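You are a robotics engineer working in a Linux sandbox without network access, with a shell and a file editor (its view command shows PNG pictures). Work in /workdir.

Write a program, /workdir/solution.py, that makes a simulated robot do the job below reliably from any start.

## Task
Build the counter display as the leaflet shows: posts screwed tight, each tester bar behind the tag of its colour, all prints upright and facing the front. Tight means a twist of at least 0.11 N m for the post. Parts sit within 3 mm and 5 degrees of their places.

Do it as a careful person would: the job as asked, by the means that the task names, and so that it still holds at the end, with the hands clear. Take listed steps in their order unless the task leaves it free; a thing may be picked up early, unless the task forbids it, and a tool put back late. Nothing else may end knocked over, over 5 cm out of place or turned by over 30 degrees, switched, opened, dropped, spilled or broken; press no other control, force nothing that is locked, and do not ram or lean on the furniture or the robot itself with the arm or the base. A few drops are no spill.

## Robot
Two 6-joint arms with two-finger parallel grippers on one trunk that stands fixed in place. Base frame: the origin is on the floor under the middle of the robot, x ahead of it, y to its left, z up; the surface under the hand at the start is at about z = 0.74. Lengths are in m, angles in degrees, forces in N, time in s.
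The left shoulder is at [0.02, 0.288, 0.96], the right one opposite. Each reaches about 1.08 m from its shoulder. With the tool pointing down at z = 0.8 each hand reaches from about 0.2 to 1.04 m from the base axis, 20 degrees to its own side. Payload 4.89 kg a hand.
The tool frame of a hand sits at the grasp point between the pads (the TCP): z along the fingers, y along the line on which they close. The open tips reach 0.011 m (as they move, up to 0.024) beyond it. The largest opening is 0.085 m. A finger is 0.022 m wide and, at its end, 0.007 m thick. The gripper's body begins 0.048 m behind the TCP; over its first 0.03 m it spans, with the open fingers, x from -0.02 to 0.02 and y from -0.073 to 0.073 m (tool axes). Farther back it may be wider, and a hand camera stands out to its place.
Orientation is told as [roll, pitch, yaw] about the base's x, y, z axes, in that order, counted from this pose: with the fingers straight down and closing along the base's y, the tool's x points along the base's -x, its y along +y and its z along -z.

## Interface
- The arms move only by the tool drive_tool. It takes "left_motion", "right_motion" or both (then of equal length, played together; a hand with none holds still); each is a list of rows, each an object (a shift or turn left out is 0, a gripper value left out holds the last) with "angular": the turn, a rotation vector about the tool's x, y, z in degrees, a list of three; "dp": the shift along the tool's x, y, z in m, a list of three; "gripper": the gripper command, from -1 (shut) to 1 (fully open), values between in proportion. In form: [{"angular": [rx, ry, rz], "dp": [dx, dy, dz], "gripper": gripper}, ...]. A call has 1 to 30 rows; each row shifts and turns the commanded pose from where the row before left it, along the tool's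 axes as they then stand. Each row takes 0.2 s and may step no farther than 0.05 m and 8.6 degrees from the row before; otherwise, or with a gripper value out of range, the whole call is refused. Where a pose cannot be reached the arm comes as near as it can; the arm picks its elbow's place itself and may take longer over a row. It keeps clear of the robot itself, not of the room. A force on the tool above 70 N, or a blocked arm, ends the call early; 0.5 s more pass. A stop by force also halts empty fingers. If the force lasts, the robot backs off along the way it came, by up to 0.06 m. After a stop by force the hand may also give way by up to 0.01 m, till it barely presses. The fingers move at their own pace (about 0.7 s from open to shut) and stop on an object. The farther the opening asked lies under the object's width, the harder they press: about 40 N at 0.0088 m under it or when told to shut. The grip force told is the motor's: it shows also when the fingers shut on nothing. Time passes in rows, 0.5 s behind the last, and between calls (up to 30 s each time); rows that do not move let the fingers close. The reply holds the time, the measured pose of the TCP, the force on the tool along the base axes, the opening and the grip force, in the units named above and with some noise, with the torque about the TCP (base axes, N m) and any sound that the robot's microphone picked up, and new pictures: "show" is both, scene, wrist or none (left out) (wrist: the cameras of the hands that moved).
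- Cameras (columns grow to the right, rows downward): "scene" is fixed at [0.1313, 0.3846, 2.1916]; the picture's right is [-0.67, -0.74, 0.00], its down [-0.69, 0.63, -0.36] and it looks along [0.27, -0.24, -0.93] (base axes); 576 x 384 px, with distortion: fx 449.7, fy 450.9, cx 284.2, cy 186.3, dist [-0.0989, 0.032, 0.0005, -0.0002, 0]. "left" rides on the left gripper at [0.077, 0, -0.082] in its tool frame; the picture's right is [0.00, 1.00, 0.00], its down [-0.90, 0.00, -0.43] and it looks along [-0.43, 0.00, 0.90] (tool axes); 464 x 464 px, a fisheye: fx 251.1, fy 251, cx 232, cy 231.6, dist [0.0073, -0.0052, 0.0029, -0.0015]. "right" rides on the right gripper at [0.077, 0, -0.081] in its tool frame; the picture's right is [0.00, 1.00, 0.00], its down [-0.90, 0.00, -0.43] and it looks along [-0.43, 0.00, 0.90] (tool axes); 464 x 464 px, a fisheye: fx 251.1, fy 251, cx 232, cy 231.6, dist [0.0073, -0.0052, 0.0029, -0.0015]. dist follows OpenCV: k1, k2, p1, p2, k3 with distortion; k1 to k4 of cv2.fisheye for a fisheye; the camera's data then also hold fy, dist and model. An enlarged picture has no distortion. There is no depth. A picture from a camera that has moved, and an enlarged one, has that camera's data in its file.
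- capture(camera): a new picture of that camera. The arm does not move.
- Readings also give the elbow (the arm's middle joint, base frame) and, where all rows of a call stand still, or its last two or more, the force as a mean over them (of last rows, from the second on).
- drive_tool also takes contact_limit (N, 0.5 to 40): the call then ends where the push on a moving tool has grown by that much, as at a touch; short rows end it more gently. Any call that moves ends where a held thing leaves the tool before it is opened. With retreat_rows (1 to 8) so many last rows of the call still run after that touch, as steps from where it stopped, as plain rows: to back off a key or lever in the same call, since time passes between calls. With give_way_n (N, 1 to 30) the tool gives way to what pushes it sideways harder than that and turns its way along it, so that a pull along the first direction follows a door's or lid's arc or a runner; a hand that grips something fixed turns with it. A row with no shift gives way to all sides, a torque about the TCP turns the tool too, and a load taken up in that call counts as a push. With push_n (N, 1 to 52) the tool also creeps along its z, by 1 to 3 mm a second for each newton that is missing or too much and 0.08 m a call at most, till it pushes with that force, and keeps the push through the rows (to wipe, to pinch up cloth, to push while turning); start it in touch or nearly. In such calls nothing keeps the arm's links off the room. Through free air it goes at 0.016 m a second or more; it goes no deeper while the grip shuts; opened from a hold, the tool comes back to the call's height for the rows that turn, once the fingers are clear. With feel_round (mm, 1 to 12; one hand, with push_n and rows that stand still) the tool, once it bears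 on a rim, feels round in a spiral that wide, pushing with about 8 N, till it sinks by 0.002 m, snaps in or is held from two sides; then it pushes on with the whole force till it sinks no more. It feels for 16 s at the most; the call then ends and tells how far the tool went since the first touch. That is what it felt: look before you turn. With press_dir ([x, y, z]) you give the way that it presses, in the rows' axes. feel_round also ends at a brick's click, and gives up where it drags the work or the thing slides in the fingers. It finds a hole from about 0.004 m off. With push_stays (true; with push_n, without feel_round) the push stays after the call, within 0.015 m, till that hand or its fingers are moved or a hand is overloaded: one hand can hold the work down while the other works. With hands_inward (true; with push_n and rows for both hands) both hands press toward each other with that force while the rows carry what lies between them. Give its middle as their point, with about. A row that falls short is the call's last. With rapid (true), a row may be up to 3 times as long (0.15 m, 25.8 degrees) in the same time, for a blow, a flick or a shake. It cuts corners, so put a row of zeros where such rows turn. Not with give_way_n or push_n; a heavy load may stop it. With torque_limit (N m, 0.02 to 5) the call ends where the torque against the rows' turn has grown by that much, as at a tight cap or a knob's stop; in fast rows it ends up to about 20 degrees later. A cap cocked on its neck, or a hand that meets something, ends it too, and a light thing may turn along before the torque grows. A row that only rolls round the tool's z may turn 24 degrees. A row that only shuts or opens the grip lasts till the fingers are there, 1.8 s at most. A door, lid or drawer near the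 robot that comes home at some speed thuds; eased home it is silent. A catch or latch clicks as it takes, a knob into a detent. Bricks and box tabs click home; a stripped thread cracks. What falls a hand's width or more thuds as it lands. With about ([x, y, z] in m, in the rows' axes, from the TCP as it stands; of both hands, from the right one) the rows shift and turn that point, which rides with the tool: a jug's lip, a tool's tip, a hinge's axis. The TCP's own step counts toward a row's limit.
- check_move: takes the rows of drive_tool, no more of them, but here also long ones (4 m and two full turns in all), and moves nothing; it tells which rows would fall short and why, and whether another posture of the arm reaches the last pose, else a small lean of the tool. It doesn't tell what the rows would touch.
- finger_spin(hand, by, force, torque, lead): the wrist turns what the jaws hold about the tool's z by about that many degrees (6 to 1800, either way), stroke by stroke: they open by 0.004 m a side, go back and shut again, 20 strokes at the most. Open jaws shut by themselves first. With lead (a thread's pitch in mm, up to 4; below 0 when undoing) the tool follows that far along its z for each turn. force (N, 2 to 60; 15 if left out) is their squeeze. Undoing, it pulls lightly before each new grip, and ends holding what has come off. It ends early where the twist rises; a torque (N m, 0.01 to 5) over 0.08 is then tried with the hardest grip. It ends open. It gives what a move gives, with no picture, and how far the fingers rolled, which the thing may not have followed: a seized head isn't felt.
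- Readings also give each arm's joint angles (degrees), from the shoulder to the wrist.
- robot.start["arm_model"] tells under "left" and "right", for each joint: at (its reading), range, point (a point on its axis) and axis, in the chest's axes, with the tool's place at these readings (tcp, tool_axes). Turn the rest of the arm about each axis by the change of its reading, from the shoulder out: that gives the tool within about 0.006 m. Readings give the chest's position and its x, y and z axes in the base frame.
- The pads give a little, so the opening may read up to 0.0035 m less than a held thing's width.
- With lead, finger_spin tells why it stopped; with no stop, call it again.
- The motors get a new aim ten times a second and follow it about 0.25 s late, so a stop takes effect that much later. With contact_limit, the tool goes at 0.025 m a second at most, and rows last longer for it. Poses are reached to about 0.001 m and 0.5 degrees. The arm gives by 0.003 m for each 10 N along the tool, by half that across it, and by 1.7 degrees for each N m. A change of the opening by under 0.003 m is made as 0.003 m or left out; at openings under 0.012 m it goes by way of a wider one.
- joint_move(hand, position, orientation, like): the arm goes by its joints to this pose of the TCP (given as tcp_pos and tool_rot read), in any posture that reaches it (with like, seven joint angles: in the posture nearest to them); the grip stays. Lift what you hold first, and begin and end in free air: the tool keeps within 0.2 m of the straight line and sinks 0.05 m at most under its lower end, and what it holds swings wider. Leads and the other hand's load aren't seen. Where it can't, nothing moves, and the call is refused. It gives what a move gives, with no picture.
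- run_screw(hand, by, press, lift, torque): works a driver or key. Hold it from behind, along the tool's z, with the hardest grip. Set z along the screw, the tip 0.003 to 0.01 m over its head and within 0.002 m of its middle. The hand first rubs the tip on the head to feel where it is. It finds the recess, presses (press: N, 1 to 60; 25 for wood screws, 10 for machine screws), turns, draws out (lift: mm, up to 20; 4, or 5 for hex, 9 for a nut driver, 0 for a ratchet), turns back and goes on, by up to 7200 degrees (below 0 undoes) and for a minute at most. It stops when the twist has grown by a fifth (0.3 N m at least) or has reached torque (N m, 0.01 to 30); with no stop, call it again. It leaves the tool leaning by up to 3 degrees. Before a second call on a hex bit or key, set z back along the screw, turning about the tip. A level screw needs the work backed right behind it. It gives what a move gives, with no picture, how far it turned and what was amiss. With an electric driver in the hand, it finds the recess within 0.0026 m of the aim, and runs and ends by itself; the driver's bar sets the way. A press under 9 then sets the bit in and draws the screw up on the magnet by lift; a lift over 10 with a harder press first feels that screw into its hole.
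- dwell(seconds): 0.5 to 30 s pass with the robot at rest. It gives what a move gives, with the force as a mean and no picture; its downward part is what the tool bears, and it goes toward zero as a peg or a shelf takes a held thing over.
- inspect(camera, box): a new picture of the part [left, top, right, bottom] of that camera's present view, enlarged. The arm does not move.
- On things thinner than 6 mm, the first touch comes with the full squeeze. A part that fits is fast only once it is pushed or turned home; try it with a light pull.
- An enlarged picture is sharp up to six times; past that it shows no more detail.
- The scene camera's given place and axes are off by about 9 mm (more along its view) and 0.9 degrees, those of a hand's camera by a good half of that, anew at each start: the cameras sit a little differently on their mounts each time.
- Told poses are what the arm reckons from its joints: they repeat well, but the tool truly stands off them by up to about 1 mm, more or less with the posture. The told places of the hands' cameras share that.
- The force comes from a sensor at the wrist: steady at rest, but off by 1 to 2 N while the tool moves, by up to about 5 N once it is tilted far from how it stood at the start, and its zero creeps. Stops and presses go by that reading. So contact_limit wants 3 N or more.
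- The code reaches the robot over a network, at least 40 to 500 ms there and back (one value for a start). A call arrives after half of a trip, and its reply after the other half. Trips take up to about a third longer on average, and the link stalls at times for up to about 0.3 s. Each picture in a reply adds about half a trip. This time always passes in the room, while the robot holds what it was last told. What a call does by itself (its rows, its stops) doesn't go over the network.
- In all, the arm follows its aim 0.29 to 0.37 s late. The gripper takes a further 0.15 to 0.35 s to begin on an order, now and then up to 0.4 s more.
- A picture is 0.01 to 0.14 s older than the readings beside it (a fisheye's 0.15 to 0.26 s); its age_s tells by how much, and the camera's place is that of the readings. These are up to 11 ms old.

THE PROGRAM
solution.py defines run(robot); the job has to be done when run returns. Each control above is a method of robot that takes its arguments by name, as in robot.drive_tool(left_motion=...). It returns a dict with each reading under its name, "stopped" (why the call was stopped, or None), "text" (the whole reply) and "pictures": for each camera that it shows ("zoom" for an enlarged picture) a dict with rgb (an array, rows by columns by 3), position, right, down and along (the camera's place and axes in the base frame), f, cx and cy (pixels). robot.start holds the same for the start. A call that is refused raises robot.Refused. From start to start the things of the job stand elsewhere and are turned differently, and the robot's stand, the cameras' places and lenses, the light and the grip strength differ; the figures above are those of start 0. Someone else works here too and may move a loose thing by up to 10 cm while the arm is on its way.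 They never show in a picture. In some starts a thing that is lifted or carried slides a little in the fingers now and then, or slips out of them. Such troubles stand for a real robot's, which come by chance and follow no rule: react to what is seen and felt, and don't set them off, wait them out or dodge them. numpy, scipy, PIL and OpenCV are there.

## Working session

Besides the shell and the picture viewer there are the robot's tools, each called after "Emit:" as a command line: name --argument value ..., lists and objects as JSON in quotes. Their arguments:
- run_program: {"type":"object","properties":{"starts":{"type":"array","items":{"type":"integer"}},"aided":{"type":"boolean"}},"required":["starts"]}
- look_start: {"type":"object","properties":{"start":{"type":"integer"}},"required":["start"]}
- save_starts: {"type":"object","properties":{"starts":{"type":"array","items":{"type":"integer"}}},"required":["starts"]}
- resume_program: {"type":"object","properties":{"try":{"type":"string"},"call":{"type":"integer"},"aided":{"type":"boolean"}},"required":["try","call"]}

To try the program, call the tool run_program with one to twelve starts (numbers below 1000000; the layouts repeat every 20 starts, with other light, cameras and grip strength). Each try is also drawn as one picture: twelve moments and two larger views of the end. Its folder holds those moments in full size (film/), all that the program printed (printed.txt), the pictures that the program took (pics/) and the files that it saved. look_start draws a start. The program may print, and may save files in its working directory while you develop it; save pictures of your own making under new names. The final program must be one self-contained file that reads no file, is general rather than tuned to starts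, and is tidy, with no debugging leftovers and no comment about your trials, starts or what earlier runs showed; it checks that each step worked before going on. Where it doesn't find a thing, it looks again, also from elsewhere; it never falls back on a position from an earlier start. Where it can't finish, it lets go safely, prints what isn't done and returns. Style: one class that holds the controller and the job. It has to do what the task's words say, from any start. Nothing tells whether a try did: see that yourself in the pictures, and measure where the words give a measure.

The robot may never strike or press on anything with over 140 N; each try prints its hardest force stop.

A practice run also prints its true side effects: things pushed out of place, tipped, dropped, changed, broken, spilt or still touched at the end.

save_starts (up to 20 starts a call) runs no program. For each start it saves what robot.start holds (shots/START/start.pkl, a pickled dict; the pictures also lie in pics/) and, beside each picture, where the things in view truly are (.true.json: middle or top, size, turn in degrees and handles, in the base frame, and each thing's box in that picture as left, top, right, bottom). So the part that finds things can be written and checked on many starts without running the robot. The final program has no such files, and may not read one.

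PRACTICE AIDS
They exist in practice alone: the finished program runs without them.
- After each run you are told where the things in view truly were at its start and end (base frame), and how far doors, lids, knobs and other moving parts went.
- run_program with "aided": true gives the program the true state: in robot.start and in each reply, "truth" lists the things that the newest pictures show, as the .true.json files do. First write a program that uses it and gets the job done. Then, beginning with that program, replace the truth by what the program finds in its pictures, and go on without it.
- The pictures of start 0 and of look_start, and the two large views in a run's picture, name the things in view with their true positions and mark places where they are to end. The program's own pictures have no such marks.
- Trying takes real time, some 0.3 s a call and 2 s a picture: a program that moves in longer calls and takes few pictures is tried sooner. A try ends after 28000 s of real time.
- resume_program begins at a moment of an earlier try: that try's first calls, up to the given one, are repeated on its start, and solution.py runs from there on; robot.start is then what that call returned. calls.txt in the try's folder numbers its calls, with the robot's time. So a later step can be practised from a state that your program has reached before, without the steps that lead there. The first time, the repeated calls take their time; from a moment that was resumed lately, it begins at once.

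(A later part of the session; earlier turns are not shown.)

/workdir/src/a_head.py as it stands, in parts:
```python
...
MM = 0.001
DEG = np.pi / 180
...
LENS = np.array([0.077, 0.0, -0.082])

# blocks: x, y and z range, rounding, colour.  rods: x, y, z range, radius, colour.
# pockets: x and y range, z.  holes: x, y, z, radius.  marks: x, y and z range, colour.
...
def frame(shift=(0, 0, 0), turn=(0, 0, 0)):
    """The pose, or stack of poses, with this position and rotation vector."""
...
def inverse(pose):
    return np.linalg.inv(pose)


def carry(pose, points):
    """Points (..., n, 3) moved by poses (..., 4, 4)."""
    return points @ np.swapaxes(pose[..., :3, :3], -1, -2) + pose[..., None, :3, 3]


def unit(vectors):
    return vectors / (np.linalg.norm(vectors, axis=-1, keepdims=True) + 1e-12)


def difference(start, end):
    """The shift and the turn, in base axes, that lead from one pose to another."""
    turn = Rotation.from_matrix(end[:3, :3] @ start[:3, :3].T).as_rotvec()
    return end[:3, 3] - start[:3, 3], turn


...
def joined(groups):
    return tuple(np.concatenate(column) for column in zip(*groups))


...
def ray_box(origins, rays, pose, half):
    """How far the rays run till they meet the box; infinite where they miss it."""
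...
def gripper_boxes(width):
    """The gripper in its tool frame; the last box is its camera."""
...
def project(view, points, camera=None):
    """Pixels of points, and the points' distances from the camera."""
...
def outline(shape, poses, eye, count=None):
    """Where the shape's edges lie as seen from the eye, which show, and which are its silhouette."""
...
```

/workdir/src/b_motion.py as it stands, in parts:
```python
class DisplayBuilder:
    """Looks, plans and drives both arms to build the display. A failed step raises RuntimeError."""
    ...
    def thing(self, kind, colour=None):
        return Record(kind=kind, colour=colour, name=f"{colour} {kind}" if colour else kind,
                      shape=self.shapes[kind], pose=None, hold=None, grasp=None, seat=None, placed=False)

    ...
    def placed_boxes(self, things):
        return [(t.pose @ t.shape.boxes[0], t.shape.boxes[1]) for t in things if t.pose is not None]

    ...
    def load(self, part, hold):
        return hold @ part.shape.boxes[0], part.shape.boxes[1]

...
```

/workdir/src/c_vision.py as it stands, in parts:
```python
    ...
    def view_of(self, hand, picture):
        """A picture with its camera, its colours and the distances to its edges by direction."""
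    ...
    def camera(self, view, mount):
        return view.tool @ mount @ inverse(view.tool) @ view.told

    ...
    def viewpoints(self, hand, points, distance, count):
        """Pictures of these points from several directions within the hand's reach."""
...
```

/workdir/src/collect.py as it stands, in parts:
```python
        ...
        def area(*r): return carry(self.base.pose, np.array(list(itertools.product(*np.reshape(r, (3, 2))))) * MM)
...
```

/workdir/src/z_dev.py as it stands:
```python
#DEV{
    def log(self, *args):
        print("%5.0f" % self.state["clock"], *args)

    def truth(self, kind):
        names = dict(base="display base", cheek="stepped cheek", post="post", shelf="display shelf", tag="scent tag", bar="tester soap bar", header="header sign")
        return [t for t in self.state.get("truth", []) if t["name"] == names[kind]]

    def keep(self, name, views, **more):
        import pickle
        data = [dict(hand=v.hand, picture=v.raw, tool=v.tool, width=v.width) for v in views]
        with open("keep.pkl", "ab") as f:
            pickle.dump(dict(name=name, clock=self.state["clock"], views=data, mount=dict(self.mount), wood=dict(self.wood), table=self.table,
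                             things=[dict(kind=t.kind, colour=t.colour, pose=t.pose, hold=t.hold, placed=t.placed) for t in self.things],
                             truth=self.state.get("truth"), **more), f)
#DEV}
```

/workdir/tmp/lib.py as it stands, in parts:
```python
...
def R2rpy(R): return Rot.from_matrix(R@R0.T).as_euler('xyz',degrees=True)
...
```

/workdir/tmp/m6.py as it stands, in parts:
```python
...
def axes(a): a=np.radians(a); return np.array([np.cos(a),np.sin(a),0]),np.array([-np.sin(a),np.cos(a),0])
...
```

```bash
cd /workdir && cat > src/d_fit.py <<'E'

    # ------------------------------------------------------------------ fitting shapes to pictures

    def likeness(self, view, colour):
        """How much each pixel looks like this colour, from 0 to 1."""
        if colour not in view.likeness:
            near, far, slack, dark, light = COLOURS[colour]
            offset, run = view.hues[..., :2] - near, np.subtract(far, near)
            share = np.clip(offset @ run / (run @ run), 0, 1)
            miss = ((offset - share[..., None] * run) ** 2).sum(2) / slack ** 2
            tone = view.hues[..., 2]
            view.likeness[colour] = np.exp(-0.5 * (miss + ((tone - np.clip(tone, dark, light)) / 0.2) ** 2))
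        return view.likeness[colour]

    def sights(self, views, *ignored):
        """The views, each with a coarse map of how far it sees before the gripper or another thing."""
        known = self.placed_boxes([t for t in self.things if not any(t is i for i in ignored)])
        result = []
        for view in views:
            poses, half = gripper_boxes(view.width)
            eye, rays = view.camera[:3, 3], view.rays @ view.camera[:3, :3].T
            depth = np.full(rays.shape[:2], 9, np.float32)
            for pose, size in zip(*joined(known + [(view.tool @ poses[:-1], half[:-1])])):
                away, reach = np.linalg.norm(pose[:3, 3] - eye), np.linalg.norm(size)
                near = rays @ (pose[:3, 3] - eye) > (np.sqrt(away ** 2 - reach ** 2) if away > reach else -1)
                depth[near] = np.minimum(depth[near], ray_box(eye, rays[near], pose, size))
            result.append((view, cv2.erode(depth, np.ones((2, 2)), anchor=(0, 0))))
        return result

    def sample(self, sight, points):
        """Pixels of points, their rows and columns, their distances, and which are in free view."""
        view, depth = sight
        pixels, distance = project(view, points)
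        column, row = np.moveaxis(np.clip(pixels + 0.5, 0, view.limit).astype(int), -1, 0)
        inside = ((pixels > 3) & (pixels < view.limit - 3)).all(-1)
        return pixels, (row, column), distance, inside & (depth[row // 4, column // 4] > distance - 0.003)

    def unhidden(self, shape, pose, eye):
        """Which of a shape's edge samples the shape's other pieces don't hide."""
        points = outline(shape, pose, eye)[0]
        free = np.ones(len(points), bool)
        for index, (box, half) in enumerate(zip(*shape.boxes)):
            hidden = ray_box(points, unit(eye - points), pose @ box, half - 0.3 * MM) < np.inf
            free &= ~hidden | (shape.owner == index)
        return free

    def colour_fit(self, part, poses, sights, chosen=slice(None)):
        """For each pose, how well the part's faces show their colours."""
        shape, match, seen = part.shape, 0, 0
        spots = carry(poses, shape.spot[chosen])
        facing = shape.facing[chosen] @ np.swapaxes(poses[:, :3, :3], 1, 2)
        for sight in sights:
            view = sight[0]
            _, at, distance, free = self.sample(sight, spots)
            weight = free * np.maximum(((view.camera[:3, 3] - spots) * facing).sum(-1) / distance, 0)
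            for colour in set(shape.colour[chosen]):
                image = self.likeness(view, part.colour if colour == "own" else colour)
                match = match + (weight * (shape.colour[chosen] == colour) * image[at]).sum(1)
            seen = seen + weight.sum(1)
        return match / (seen + 0.01 * len(spots[0]))

    def rate(self, part, poses, sights, blur, count=None, like=None):
        """For each pose, from 0 to 1, how well the pictures show the part there, give or take the blur."""
        shape, edge, seen, halo, rims = part.shape, 0, 0, 0, 1e-6
        for sight in sights:
            view, eye = sight[0], sight[0].camera[:3, 3]
            points, along, out, shows, rim = outline(shape, poses, eye, count)
            pixels, at, distance, free = self.sample(sight, points)
            if like is not None:
                free &= self.unhidden(shape, like, eye)[:count]
            run = project(view, points + MM * along)[0] - pixels
            direction = np.round(np.arctan2(run[..., 0], -run[..., 1]) * 8 / np.pi).astype(int) % 8
            scale = view.focal[0] / distance
            weight = (shows & free) * np.minimum(np.linalg.norm(run, axis=-1) / (MM * scale), 1) * np.where(rim, 1, 0.5)
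            miss = view.edge_distance[(direction, *at)] / np.maximum(blur * scale, 1.2)
            edge, seen = edge + (weight * np.exp(-0.5 * miss ** 2)).sum(1), seen + weight.sum(1)
            beside = self.sample(sight, points + (0.003 + blur) * out)[1]
            weight = weight * (rim & (shape.owner[:count] >= 0))
            halo = halo + (weight * (1 - self.likeness(view, part.colour or shape.colour[0])[beside])).sum(1)
            rims = rims + weight.sum(1)
        edge = edge / (seen + 0.025 * len(sights) * points.shape[1])
        colour = self.colour_fit(part, poses, sights, slice(count))
        self.terms = edge, colour, halo / rims, seen / points.shape[1] / len(sights)  #DEV
        return edge * (0.3 + 0.7 * np.sqrt(colour)) * (0.7 + 0.3 * halo / rims)

    def varied(self, pose, pivot, changes):
        """The pose, shifted and turned by rows of six numbers along and about the pivot's axes."""
        return pivot @ frame(changes[..., :3], changes[..., 3:]) @ inverse(pivot) @ pose

    def climb(self, part, pose, sights, pivot, spread, rounds=5):
        """The best pose round the given one, by random samples that draw ever closer together."""
        best, spread = np.zeros((1, 6)), np.array(spread, float)
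        blur = max(spread[:3].max(), spread[3:].max() * part.shape.size / 3) / 2
        for _ in range(rounds):
            tried = best[self.random.integers(len(best), size=250)] + self.random.normal(size=(250, 6)) * spread
            tried = np.vstack([best, tried])
            scores = self.rate(part, self.varied(pose, pivot, tried), sights, min(blur, 0.005), 140,
                               self.varied(pose, pivot, best[0]))
            best = tried[np.argsort(-scores)[:8]]
            spread, blur = spread * 0.55, blur * 0.6
        return self.varied(pose, pivot, best[0])

    def edge_matches(self, shape, pose, sight, reach):
        """Points of the shape, the picture's edges within so many pixels of them, and the edges' normals."""
        view, eye = sight[0], sight[0].camera[:3, 3]
        points, along, _, shows, _ = outline(shape, pose, eye)
        pixels, _, distance, free = self.sample(sight, points)
        run = project(view, points + MM * along)[0] - pixels
        keep = (shows & free & self.unhidden(shape, pose, eye)
                & (np.linalg.norm(run, axis=1) > 0.3 * MM * view.focal[0] / distance))
        points, pixels, run = points[keep], pixels[keep], unit(run[keep])
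        normal = run[:, ::-1] * (1, -1)
        if not keep.any():
            return np.zeros((0, 3)), pixels, normal
        steps = np.arange(-reach - 1, reach + 1.1, 0.5)
        profile = np.mean([cv2.remap(view.rgb, np.float32((pixels + k * run)[:, None] + steps[:, None] * normal[:, None]),
                                     None, cv2.INTER_CUBIC) for k in (-1.5, 0, 1.5)], axis=0)
        slope = np.linalg.norm(profile[:, 2:] - profile[:, :-2], axis=2)
        before, here, after = slope[:, :-2], slope[:, 1:-1], slope[:, 2:]
        peaks = (here >= before) & (here > after) & (here > view.faint * (profile.mean((1, 2))[:, None] + 25))
        best = np.arange(len(points)), (np.sqrt(here) * peaks * np.exp(-(steps[2:-2] / reach) ** 2)).argmax(1)
        offset = steps[2:-2][best[1]] + 0.25 * (before - after)[best] / np.minimum(before - 2 * here + after, -1e-6)[best]
        found = peaks[best]
        return carry(inverse(pose), points[found]), (pixels + offset[:, None] * normal)[found], normal[found]

    def solve(self, misses, start):
        """Robust least squares of misses in pixels, each unknown being expected at 0 give or take 1."""
        x = np.array(start, float)
        for _ in range(4):
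            miss = misses(x)
            slopes = np.stack([(misses(x + step) - miss) / 0.01 for step in 0.01 * np.eye(len(x))], 1)
            weighted = slopes.T / (1 + (miss / 0.6) ** 2)
            x -= np.linalg.solve(weighted @ slopes + np.eye(len(x)), weighted @ miss + x)
        return x

    def polish(self, part, pose, sights, pivot, spread, reaches=(3, 2, 2)):
        """The pose, expected within the spread of the given one, that puts the edges on the pictures' own."""
        x = np.zeros(6)
        for reach in reaches:
            matches = [self.edge_matches(part.shape, self.varied(pose, pivot, x * spread), s, reach) for s in sights]

            def misses(x):
                moved = self.varied(pose, pivot, x * spread)
                return np.concatenate([((project(view, carry(moved, points))[0] - pixels) * normals).sum(1)
                                       for (view, _), (points, pixels, normals) in zip(sights, matches)])
            x = self.solve(misses, x)
        return self.varied(pose, pivot, x * spread)

    def score(self, part, pose, sights):
        return self.rate(part, pose[None], sights, 0.5 * MM, like=pose)[0]

    def middle(self, part, pose=None):
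        return carry(part.pose if pose is None else pose, part.shape.middle[None])[0]

    def settle(self, part, pose, sights, shift, turn, lift=1.0, lean=0.2, rounds=4):
        """Refines the pose of a part at rest, known to so many millimetres and degrees; gives its score too."""
        pivot = frame(carry(pose, part.shape.middle[None] * (1, 1, 0))[0])
        level = np.array([0, 0, lift * MM, lean * DEG, lean * DEG, 0])
        if rounds:
            pose = self.climb(part, pose, sights, pivot, level + [shift * MM, shift * MM, 0, 0, 0, turn * DEG], rounds)
        pose = self.polish(part, pose, sights, pivot, level + [0.002, 0.002, 0, 0, 0, 2 * DEG * (turn > 0)])
        return pose, self.score(part, pose, sights)

    def search(self, part, sights, area, rests):
        """Poses and scores, best first, of the part within an area (x and y range) in one of the rest poses."""
        size = part.shape.size
        pitch = 0.003 if size < 0.1 else 0.005
        grid = np.stack(np.meshgrid(np.arange(*area[:2], pitch), np.arange(*area[2:], pitch), [0]), -1).reshape(-1, 3)
        poses = []
        for rest in rests:
            rest = frame(-carry(rest, part.shape.middle[None])[0] * (1, 1, 0)) @ rest
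            spots = carry(rest, part.shape.spot)
            core = spots[np.linalg.norm(spots[:, :2], axis=1) < np.linalg.norm(spots[:, :2], axis=1).min() + 0.012][:8]
            near = np.zeros(len(grid))
            for sight in sights:
                image = cv2.dilate(self.likeness(sight[0], part.colour or part.shape.colour[0]), np.ones((7, 7)))
                _, at, _, free = self.sample(sight, grid[:, None] + core)
                near = np.maximum(near, (image[at] * free).mean(1))
            places = grid[np.argsort(-near)[:min(2500, (near > 0.25).sum() + 1)]]
            turns = 1 if np.ptp(spots[:, :2]) < 0.025 else int(size * 180) + 12
            poses.append((frame(places)[:, None] @ frame(turn=np.arange(turns)[:, None] / turns * 2 * np.pi * Z) @ rest))
        poses = np.concatenate([p.reshape(-1, 4, 4) for p in poses])
        for spots, count in ((10, 40000), (40, 8000)):
            if len(poses) > count:
                fits = np.concatenate([self.colour_fit(part, poses[i:i + 8000], sights, slice(spots))
                                       for i in range(0, len(poses), 8000)])
                poses = poses[np.argsort(-fits)[:count]]
        scores = np.concatenate([self.rate(part, poses[i:i + 2000], sights, 0.003, 90) for i in range(0, len(poses), 2000)])
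        poses, found = poses[np.argsort(-scores)], []
        while len(poses) and len(found) < 12:
            seed = poses[0]
            poses = poses[self.apart(part, poses, seed) > 0.008]
            pivot = frame(self.middle(part, seed))
            pose = self.climb(part, seed, sights, pivot, [0.003, 0.003, 0.002, 0, 0, 0.008 / size], 3)
            found.append((pose, self.rate(part, pose[None], sights, 1.5 * MM, like=pose)[0]))
        return sorted(found, key=lambda entry: -entry[1])

    def apart(self, part, poses, pose):
        """The farthest that a corner of the part moves between each of the poses and the one."""
        corners = part.shape.corners * ((0, 0, 1) if part.kind == "post" else 1)
        return np.linalg.norm(carry(poses, corners) - carry(pose, corners), axis=-1).max(-1)

    def calibrate(self, hand):
        """Finds how the hand's camera really sits on its mount, from several views of the base."""
        base = self.base
        views = self.viewpoints(hand, carry(base.pose, base.shape.corners), 0.35, 4)
        self.keep("calibrate", views)  #DEV
        sights, matches = self.sights(views, base), []
        for sight in sights:
            pose, score = self.settle(base, base.pose, [sight], 7, 1, lift=6, lean=0.5, rounds=6)
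            self.log("  calibration view %.2f" % score)  #DEV
            if score > 0.5:
                matches.append((sight[0], *self.edge_matches(base.shape, pose, sight, 2)))
        if len(matches) < 3:
            return False

        def unknowns(x):
            return (self.varied(self.mount[hand], frame(LENS), x[:6] * np.repeat([0.005, 0.6 * DEG], 3)),
                    self.varied(base.pose, frame(base.pose[:3, 3]), x[6:] * [0.02, 0.02, 0.005, 0, 0, 3 * DEG]))

        def misses(x):
            mount, pose = unknowns(x)
            return np.concatenate([((project(view, carry(pose, points), self.camera(view, mount))[0] - pixels) * normals).sum(1)
                                   for view, points, pixels, normals in matches])
        x = np.zeros(12)
        for _ in range(4):
            x = self.solve(misses, x)
        self.log("  calibrated", hand, x.round(2), np.median(np.abs(misses(x))).round(3), unknowns(x)[1][:3, 3].round(4))  #DEV
        if np.median(np.abs(misses(x))) > 0.3:
            return False
        self.mount[hand], base.pose = unknowns(x)
        self.table = base.pose[2, 3]
        return True
E
python3 - <<'E'
s=open('/workdir/src/a_head.py').read()
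s=s.replace('''# blocks: x, y''','''# A colour is a stretch in (log red/green, log blue/green), a slack round it and a range of
# log brightness, all counted from the table's wood.
COLOURS = {
    "teal": ((-0.35, 0.2), (-1.3, 0.2), 0.1, -2.0, 0.3),
    "white": ((-0.14, 0.23), (-0.1, 0.18), 0.06, -0.25, 1.2),
    "wood": ((0.0, -0.02), (0.3, -0.6), 0.08, -2.0, 0.6),
    "mint": ((-0.4, 0.2), (-1.3, 0.2), 0.1, -1.2, 0.8),
    "rose": ((0.12, 0.28), (0.6, 0.4), 0.08, -1.5, 0.6),
    "oat": ((-0.05, 0.06), (0.0, -0.15), 0.05, -0.8, 0.7),
    "charcoal": ((-0.14, 0.23), (-0.2, 0.33), 0.07, -2.5, -0.5),
}

# blocks: x, y''')
open('/workdir/src/a_head.py','w').write(s)
E
cat > tmp/dev.py <<'E'
import pickle,numpy as np,time,sys,os,cv2,glob
from types import SimpleNamespace as NS
from lib import R2rpy
np.set_printoptions(precision=2,suppress=True,linewidth=200)
import types
S=types.ModuleType('S')
exec(compile(''.join(open(f).read() for f in sorted(glob.glob('/workdir/src/[a-h]_*.py'))+['/workdir/src/z_dev.py']),'all','exec'),S.__dict__)
def records(run):
    out=[]
    with open(f'/workdir/runs/{run}/keep.pkl','rb') as f:
        while 1:
            try: out.append(pickle.load(f))
            except EOFError: return out
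def state(v):
    h=v['hand']; return {h+'_tcp_pos':v['tool'][:3,3],h+'_tool_rot':R2rpy(v['tool'][:3,:3]),h+'_grip_width':v['width']}
def builder(R):
    st={'clock':0,'pictures':{v['hand']:v['picture'] for v in R[0]['views']}}
    for v in R[0]['views']: st.update(state(v))
    b=S.DisplayBuilder(NS(start=st)); b.keep=lambda *a,**k:0; return b
def views(b,r):
    o=[]
    for v in r['views']:
        b.state={**b.state,**state(v)}; o.append(b.view_of(v['hand'],v['picture']))
    return o
def draw(b,view,items,sc=1,gain=True):
    im=view.raw['rgb'][...,::-1].copy()
    if gain: im=np.clip(im*(190/np.percentile(im,97)),0,255).astype(np.uint8)
    im=cv2.resize(im,None,fx=sc,fy=sc,interpolation=cv2.INTER_CUBIC)
    for part,pose in items:
        sight=b.sights([view],part)[0]; eye=view.camera[:3,3]
        P,_,_,sh,_=S.outline(part.shape,pose,eye); px,_,_,free=b.sample(sight,P)
        for u in ((px+.5)*sc-.5)[sh&free&b.unhidden(part.shape,pose,eye)]: cv2.circle(im,(int(u[0]*16),int(u[1]*16)),11,(0,0,255),-1,cv2.LINE_AA,4)
    return im[::-1,::-1].copy()
def tile(ims,cols,out='/workdir/tmp/a.png'):
    ims=list(ims)
    while len(ims)%cols: ims.append(ims[0]*0)
    cv2.imwrite(out,np.vstack([np.hstack(ims[i:i+cols]) for i in range(0,len(ims),cols)]))
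def true_parts(b,T):
    """things with poses from the truth list"""
    names={'stepped cheek':'cheek','post':'post','display shelf':'shelf','scent tag':'tag','tester soap bar':'bar','header sign':'header'}
    T=sorted([t for t in T if t['name'] in names],key=lambda t:(t['name'],t['centre'][0])); out=[]; n={}
    for t in T:
        k=names[t['name']]; i=n[k]=n.get(k,-1)+1
        p=b.thing(k,{'tag':['charcoal','rose','oat','mint'],'bar':['oat','mint','charcoal','rose']}.get(k,[None]*4)[i])
        tilt=t['tilt'] if k=='header' and t['tilt']>45 else 0
        p.pose=S.frame(t['centre'],[0,0,np.radians(t['yaw']+90)])@S.frame(turn=[0,-np.radians(tilt),0])@S.frame(-p.shape.middle); p.truth=t; out.append(p)
    return out
E
cat > tmp/t4.py <<'E'
from dev import *
ims=[];C={}
for run in('017_start28','017_start32','017_start36'):
    R=records(run); b=builder(R); b.base.pose=R[0]['things'][0]['pose']
    for r in R:
        if r['name']=='base':
            V=views(b,r); b.viewpoints=lambda *a:V; t=time.time(); b.calibrate(V[0].hand); print(time.time()-t)
    parts=true_parts(b,R[0]['truth']); b.things+=parts
    for r in R:
        if r['name'] in('left','goods','header'):
            V=views(b,r)
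            for p in parts:
                if r['name']=={'cheek':'left','shelf':'left','header':'header'}.get(p.kind,'goods'):
                    s=b.sights(V,p); q,sc=b.settle(p,p.pose,s,1.5,1*(p.kind!='post'),1,3 if p.kind in('header','shelf') else .2)
                    print(p.name,((b.middle(p,q)-b.middle(p))*1000).round(1),np.degrees(S.difference(p.pose,q)[1]).round(1),round(sc,2),np.ravel(b.terms)); p.pose=q
            ims.append(draw(b,V[1],[(p,p.pose) for p in parts]))
tile(ims,3)
E
python3 tmp/t4.py
```

```text
    0   calibration view 0.76
    0   calibration view 0.72
    0   calibration view 0.74
    0   calibration view 0.66
    0   calibrated left [ 0.17  0.56  1.71 -0.13 -0.41  0.65 -0.05  0.07 -0.04  0.    0.   -0.05] 0.22 [0.69 0.08 0.74]
0.592970609664917
    0   calibration view 0.85
    0   calibration view 0.76
    0   calibration view 0.80
    0   calibration view 0.82
    0   calibrated right [ 0.02  0.01 -0.01  0.47  1.06 -1.69  0.01  0.01  0.37  0.    0.    0.19] 0.146 [0.69 0.08 0.74]
0.6000964641571045
shelf [-0.9  1.1 -0. ] [-0.8 -0.1  0.2] 0.6 [0.8  0.6  0.6  0.63]
shelf [-0.9  1.4 -0.1] [ 1.3 -0.1  0.2] 0.61 [0.79 0.6  0.75 0.64]
cheek [-1.5  0.6 -1. ] [-0.4  0.1 -0.4] 0.5 [0.65 0.74 0.52 0.37]
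cheek [-1.   0.7 -1. ] [0.1 0.2 0.1] 0.64 [0.77 0.88 0.57 0.44]
post [0.8 0.8 1.3] [-0.4  0.2  0. ] 0.59 [0.76 0.93 0.34 0.43]
post [0.6 1.3 1.2] [-0.2  0.1  0. ] 0.64 [0.76 0.91 0.55 0.4 ]
charcoal tag [-0.   0.7  2.6] [-0.   0.1  0.7] 0.48 [0.72 0.41 0.63 0.48]
rose tag [-0.3  0.7  1.1] [0.1 0.8 0.8] 0.58 [0.73 0.5  0.99 0.47]
oat tag [0.1 1.  0.3] [ 0.1 -0.3  0.5] 0.59 [0.82 0.41 0.85 0.48]
mint tag [-0.1  1.8  1.8] [ 0.1 -0.2  0.5] 0.49 [0.64 0.46 0.96 0.49]
oat bar [-0.7  0.9  0.8] [-0.2 -0.3  0.6] 0.72 [0.8  0.89 0.83 0.37]
mint bar [-1.1  1.8  2.7] [-0.1 -0.2  1.3] 0.69 [0.76 0.81 0.94 0.38]
charcoal bar [-1.  -1.2  2.4] [0.1 0.  0.1] 0.56 [0.72 0.58 0.78 0.39]
rose bar [-0.4  2.8  1.3] [-0.2 -0.4 -0.4] 0.61 [0.75 0.61 0.87 0.33]
header [-0.5  0.9  0.5] [ 0.5 -0.4  0.8] 0.76 [0.83 0.78 0.97 0.51]
    0   calibration view 0.61
    0   calibration view 0.64
    0   calibration view 0.44
    0   calibration view 0.59
    0   calibrated left [-0.43  0.13 -0.62 -0.29 -0.31  0.75  0.06 -0.04 -0.4   0.    0.   -0.14] 0.209 [ 0.74 -0.02  0.74]
0.6020801067352295
    0   calibration view 0.74
    0   calibration view 0.79
    0   calibration view 0.74
    0   calibration view 0.74
    0   calibrated right [ 0.4  -0.47 -0.83 -0.31 -0.01 -0.66 -0.03  0.04  0.73  0.    0.    0.1 ] 0.138 [ 0.74 -0.02  0.74]
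0.5921387672424316
shelf [ 2.1 -0.8 -1.1] [ 0.7  0.1 -0.6] 0.77 [0.84 0.96 0.77 0.65]
shelf [ 1.4 -0.2 -1. ] [ 1.3  0.  -0.8] 0.68 [0.79 0.96 0.58 0.63]
cheek [ 0.8 -0.4 -1.3] [ 0.1  0.3 -0.8] 0.59 [0.73 0.78 0.59 0.43]
cheek [-0.1 -0.2 -1.6] [-0.3  0.2 -1. ] 0.44 [0.6  0.65 0.5  0.44]
post [ 0.4 -0.1  1.3] [ 0.  -0.1 -0. ] 0.64 [0.81 0.89 0.41 0.44]
post [ 0.5 -0.3  1.3] [-0.  0.  0.] 0.66 [0.78 0.9  0.6  0.4 ]
charcoal tag [0.7 0.1 3. ] [-0.3 -0.6  0.8] 0.48 [0.74 0.29 0.85 0.48]
rose tag [ 0.5 -0.1  2.3] [0.1 0.6 0.1] 0.58 [0.71 0.55 1.   0.47]
oat tag [ 0.8 -0.3  1.7] [-0.1 -0.5 -0.3] 0.57 [0.83 0.46 0.65 0.48]
mint tag [ 0.6 -0.2  2.8] [-0.1  0.  -0.1] 0.54 [0.71 0.48 0.9  0.49]
oat bar [0.8 0.4 0.4] [-0.2 -0.4  0.1] 0.62 [0.78 0.71 0.65 0.37]
mint bar [ 0.3 -3.5  1.9] [-0.3  0.2  0.3] 0.71 [0.76 0.92 0.88 0.38]
charcoal bar [ 0.5 -2.7  3.2] [ 0.1  0.3 -0.7] 0.31 [0.78 0.02 0.93 0.39]
rose bar [1.4 1.  1.8] [ 0.1 -0.7 -1. ] 0.62 [0.73 0.66 0.91 0.34]
header [0.6 0.5 1.8] [-0.2  0.  -0.6] 0.67 [0.75 0.75 0.93 0.45]
    0   calibration view 0.86
    0   calibration view 0.81
    0   calibration view 0.84
    0   calibration view 0.85
    0   calibrated left [ 0.26  0.8   0.3   0.39 -0.37  0.38 -0.   -0.07 -0.07  0.    0.   -0.19] 0.204 [0.64 0.08 0.74]
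0.5762467384338379
    0   calibration view 0.79
    0   calibration view 0.79
    0   calibration view 0.77
    0   calibration view 0.80
    0   calibrated right [-1.37  0.75  0.8   0.09 -0.54  0.78  0.06  0.01  0.55  0.    0.    0.24] 0.118 [0.64 0.08 0.74]
0.5884771347045898
shelf [-0.2 -2.1 -0.4] [-5.6  0.8  0.5] 0.83 [0.86 0.9  0.99 0.66]
shelf [-0.6 -1.7 -0. ] [ 0.4  0.7 -0.2] 0.77 [0.85 0.84 0.9  0.63]
cheek [-1.  -2.  -0.7] [ 0.   0.1 -0.3] 0.65 [0.78 0.87 0.57 0.44]
cheek [-1.2 -1.6  1.2] [ 0.2  0.2 -1.1] 0.48 [0.63 0.75 0.5  0.42]
post [ 1.1 -1.4  2.6] [-0.1  0.  -0. ] 0.63 [0.78 0.93 0.4  0.45]
post [ 1.2 -1.2  2.4] [-0.1  0.  -0. ] 0.67 [0.8  0.88 0.59 0.43]
charcoal tag [ 0.9 -1.6  3.3] [-0.2 -0.1  0.7] 0.53 [0.75 0.49 0.61 0.48]
rose tag [ 0.8 -1.4  3.5] [-0.1  0.2  0.7] 0.58 [0.73 0.5  0.99 0.48]
oat tag [ 1.1 -1.7  2. ] [-0.3 -0.2  0.3] 0.55 [0.78 0.4  0.83 0.48]
mint tag [ 1.1 -0.9  3. ] [-0.1  0.1  0.4] 0.53 [0.68 0.5  0.94 0.5 ]
oat bar [ 0.6 -1.3  0.6] [-0.2 -0.4  0.4] 0.71 [0.79 0.88 0.82 0.37]
mint bar [ 0.2 -0.2  1.8] [-0.1  0.2  0.6] 0.69 [0.76 0.79 0.95 0.38]
charcoal bar [1.1 0.6 1.7] [ 0.4 -0.3 -0.6] 0.56 [0.73 0.57 0.75 0.39]
rose bar [1.5 0.3 2.5] [-0.2  0.1 -0.8] 0.56 [0.7  0.55 0.91 0.35]
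header [ 0.5 -2.   2.2] [-0.2 -0.2  0.2] 0.67 [0.82 0.68 0.78 0.48]
```

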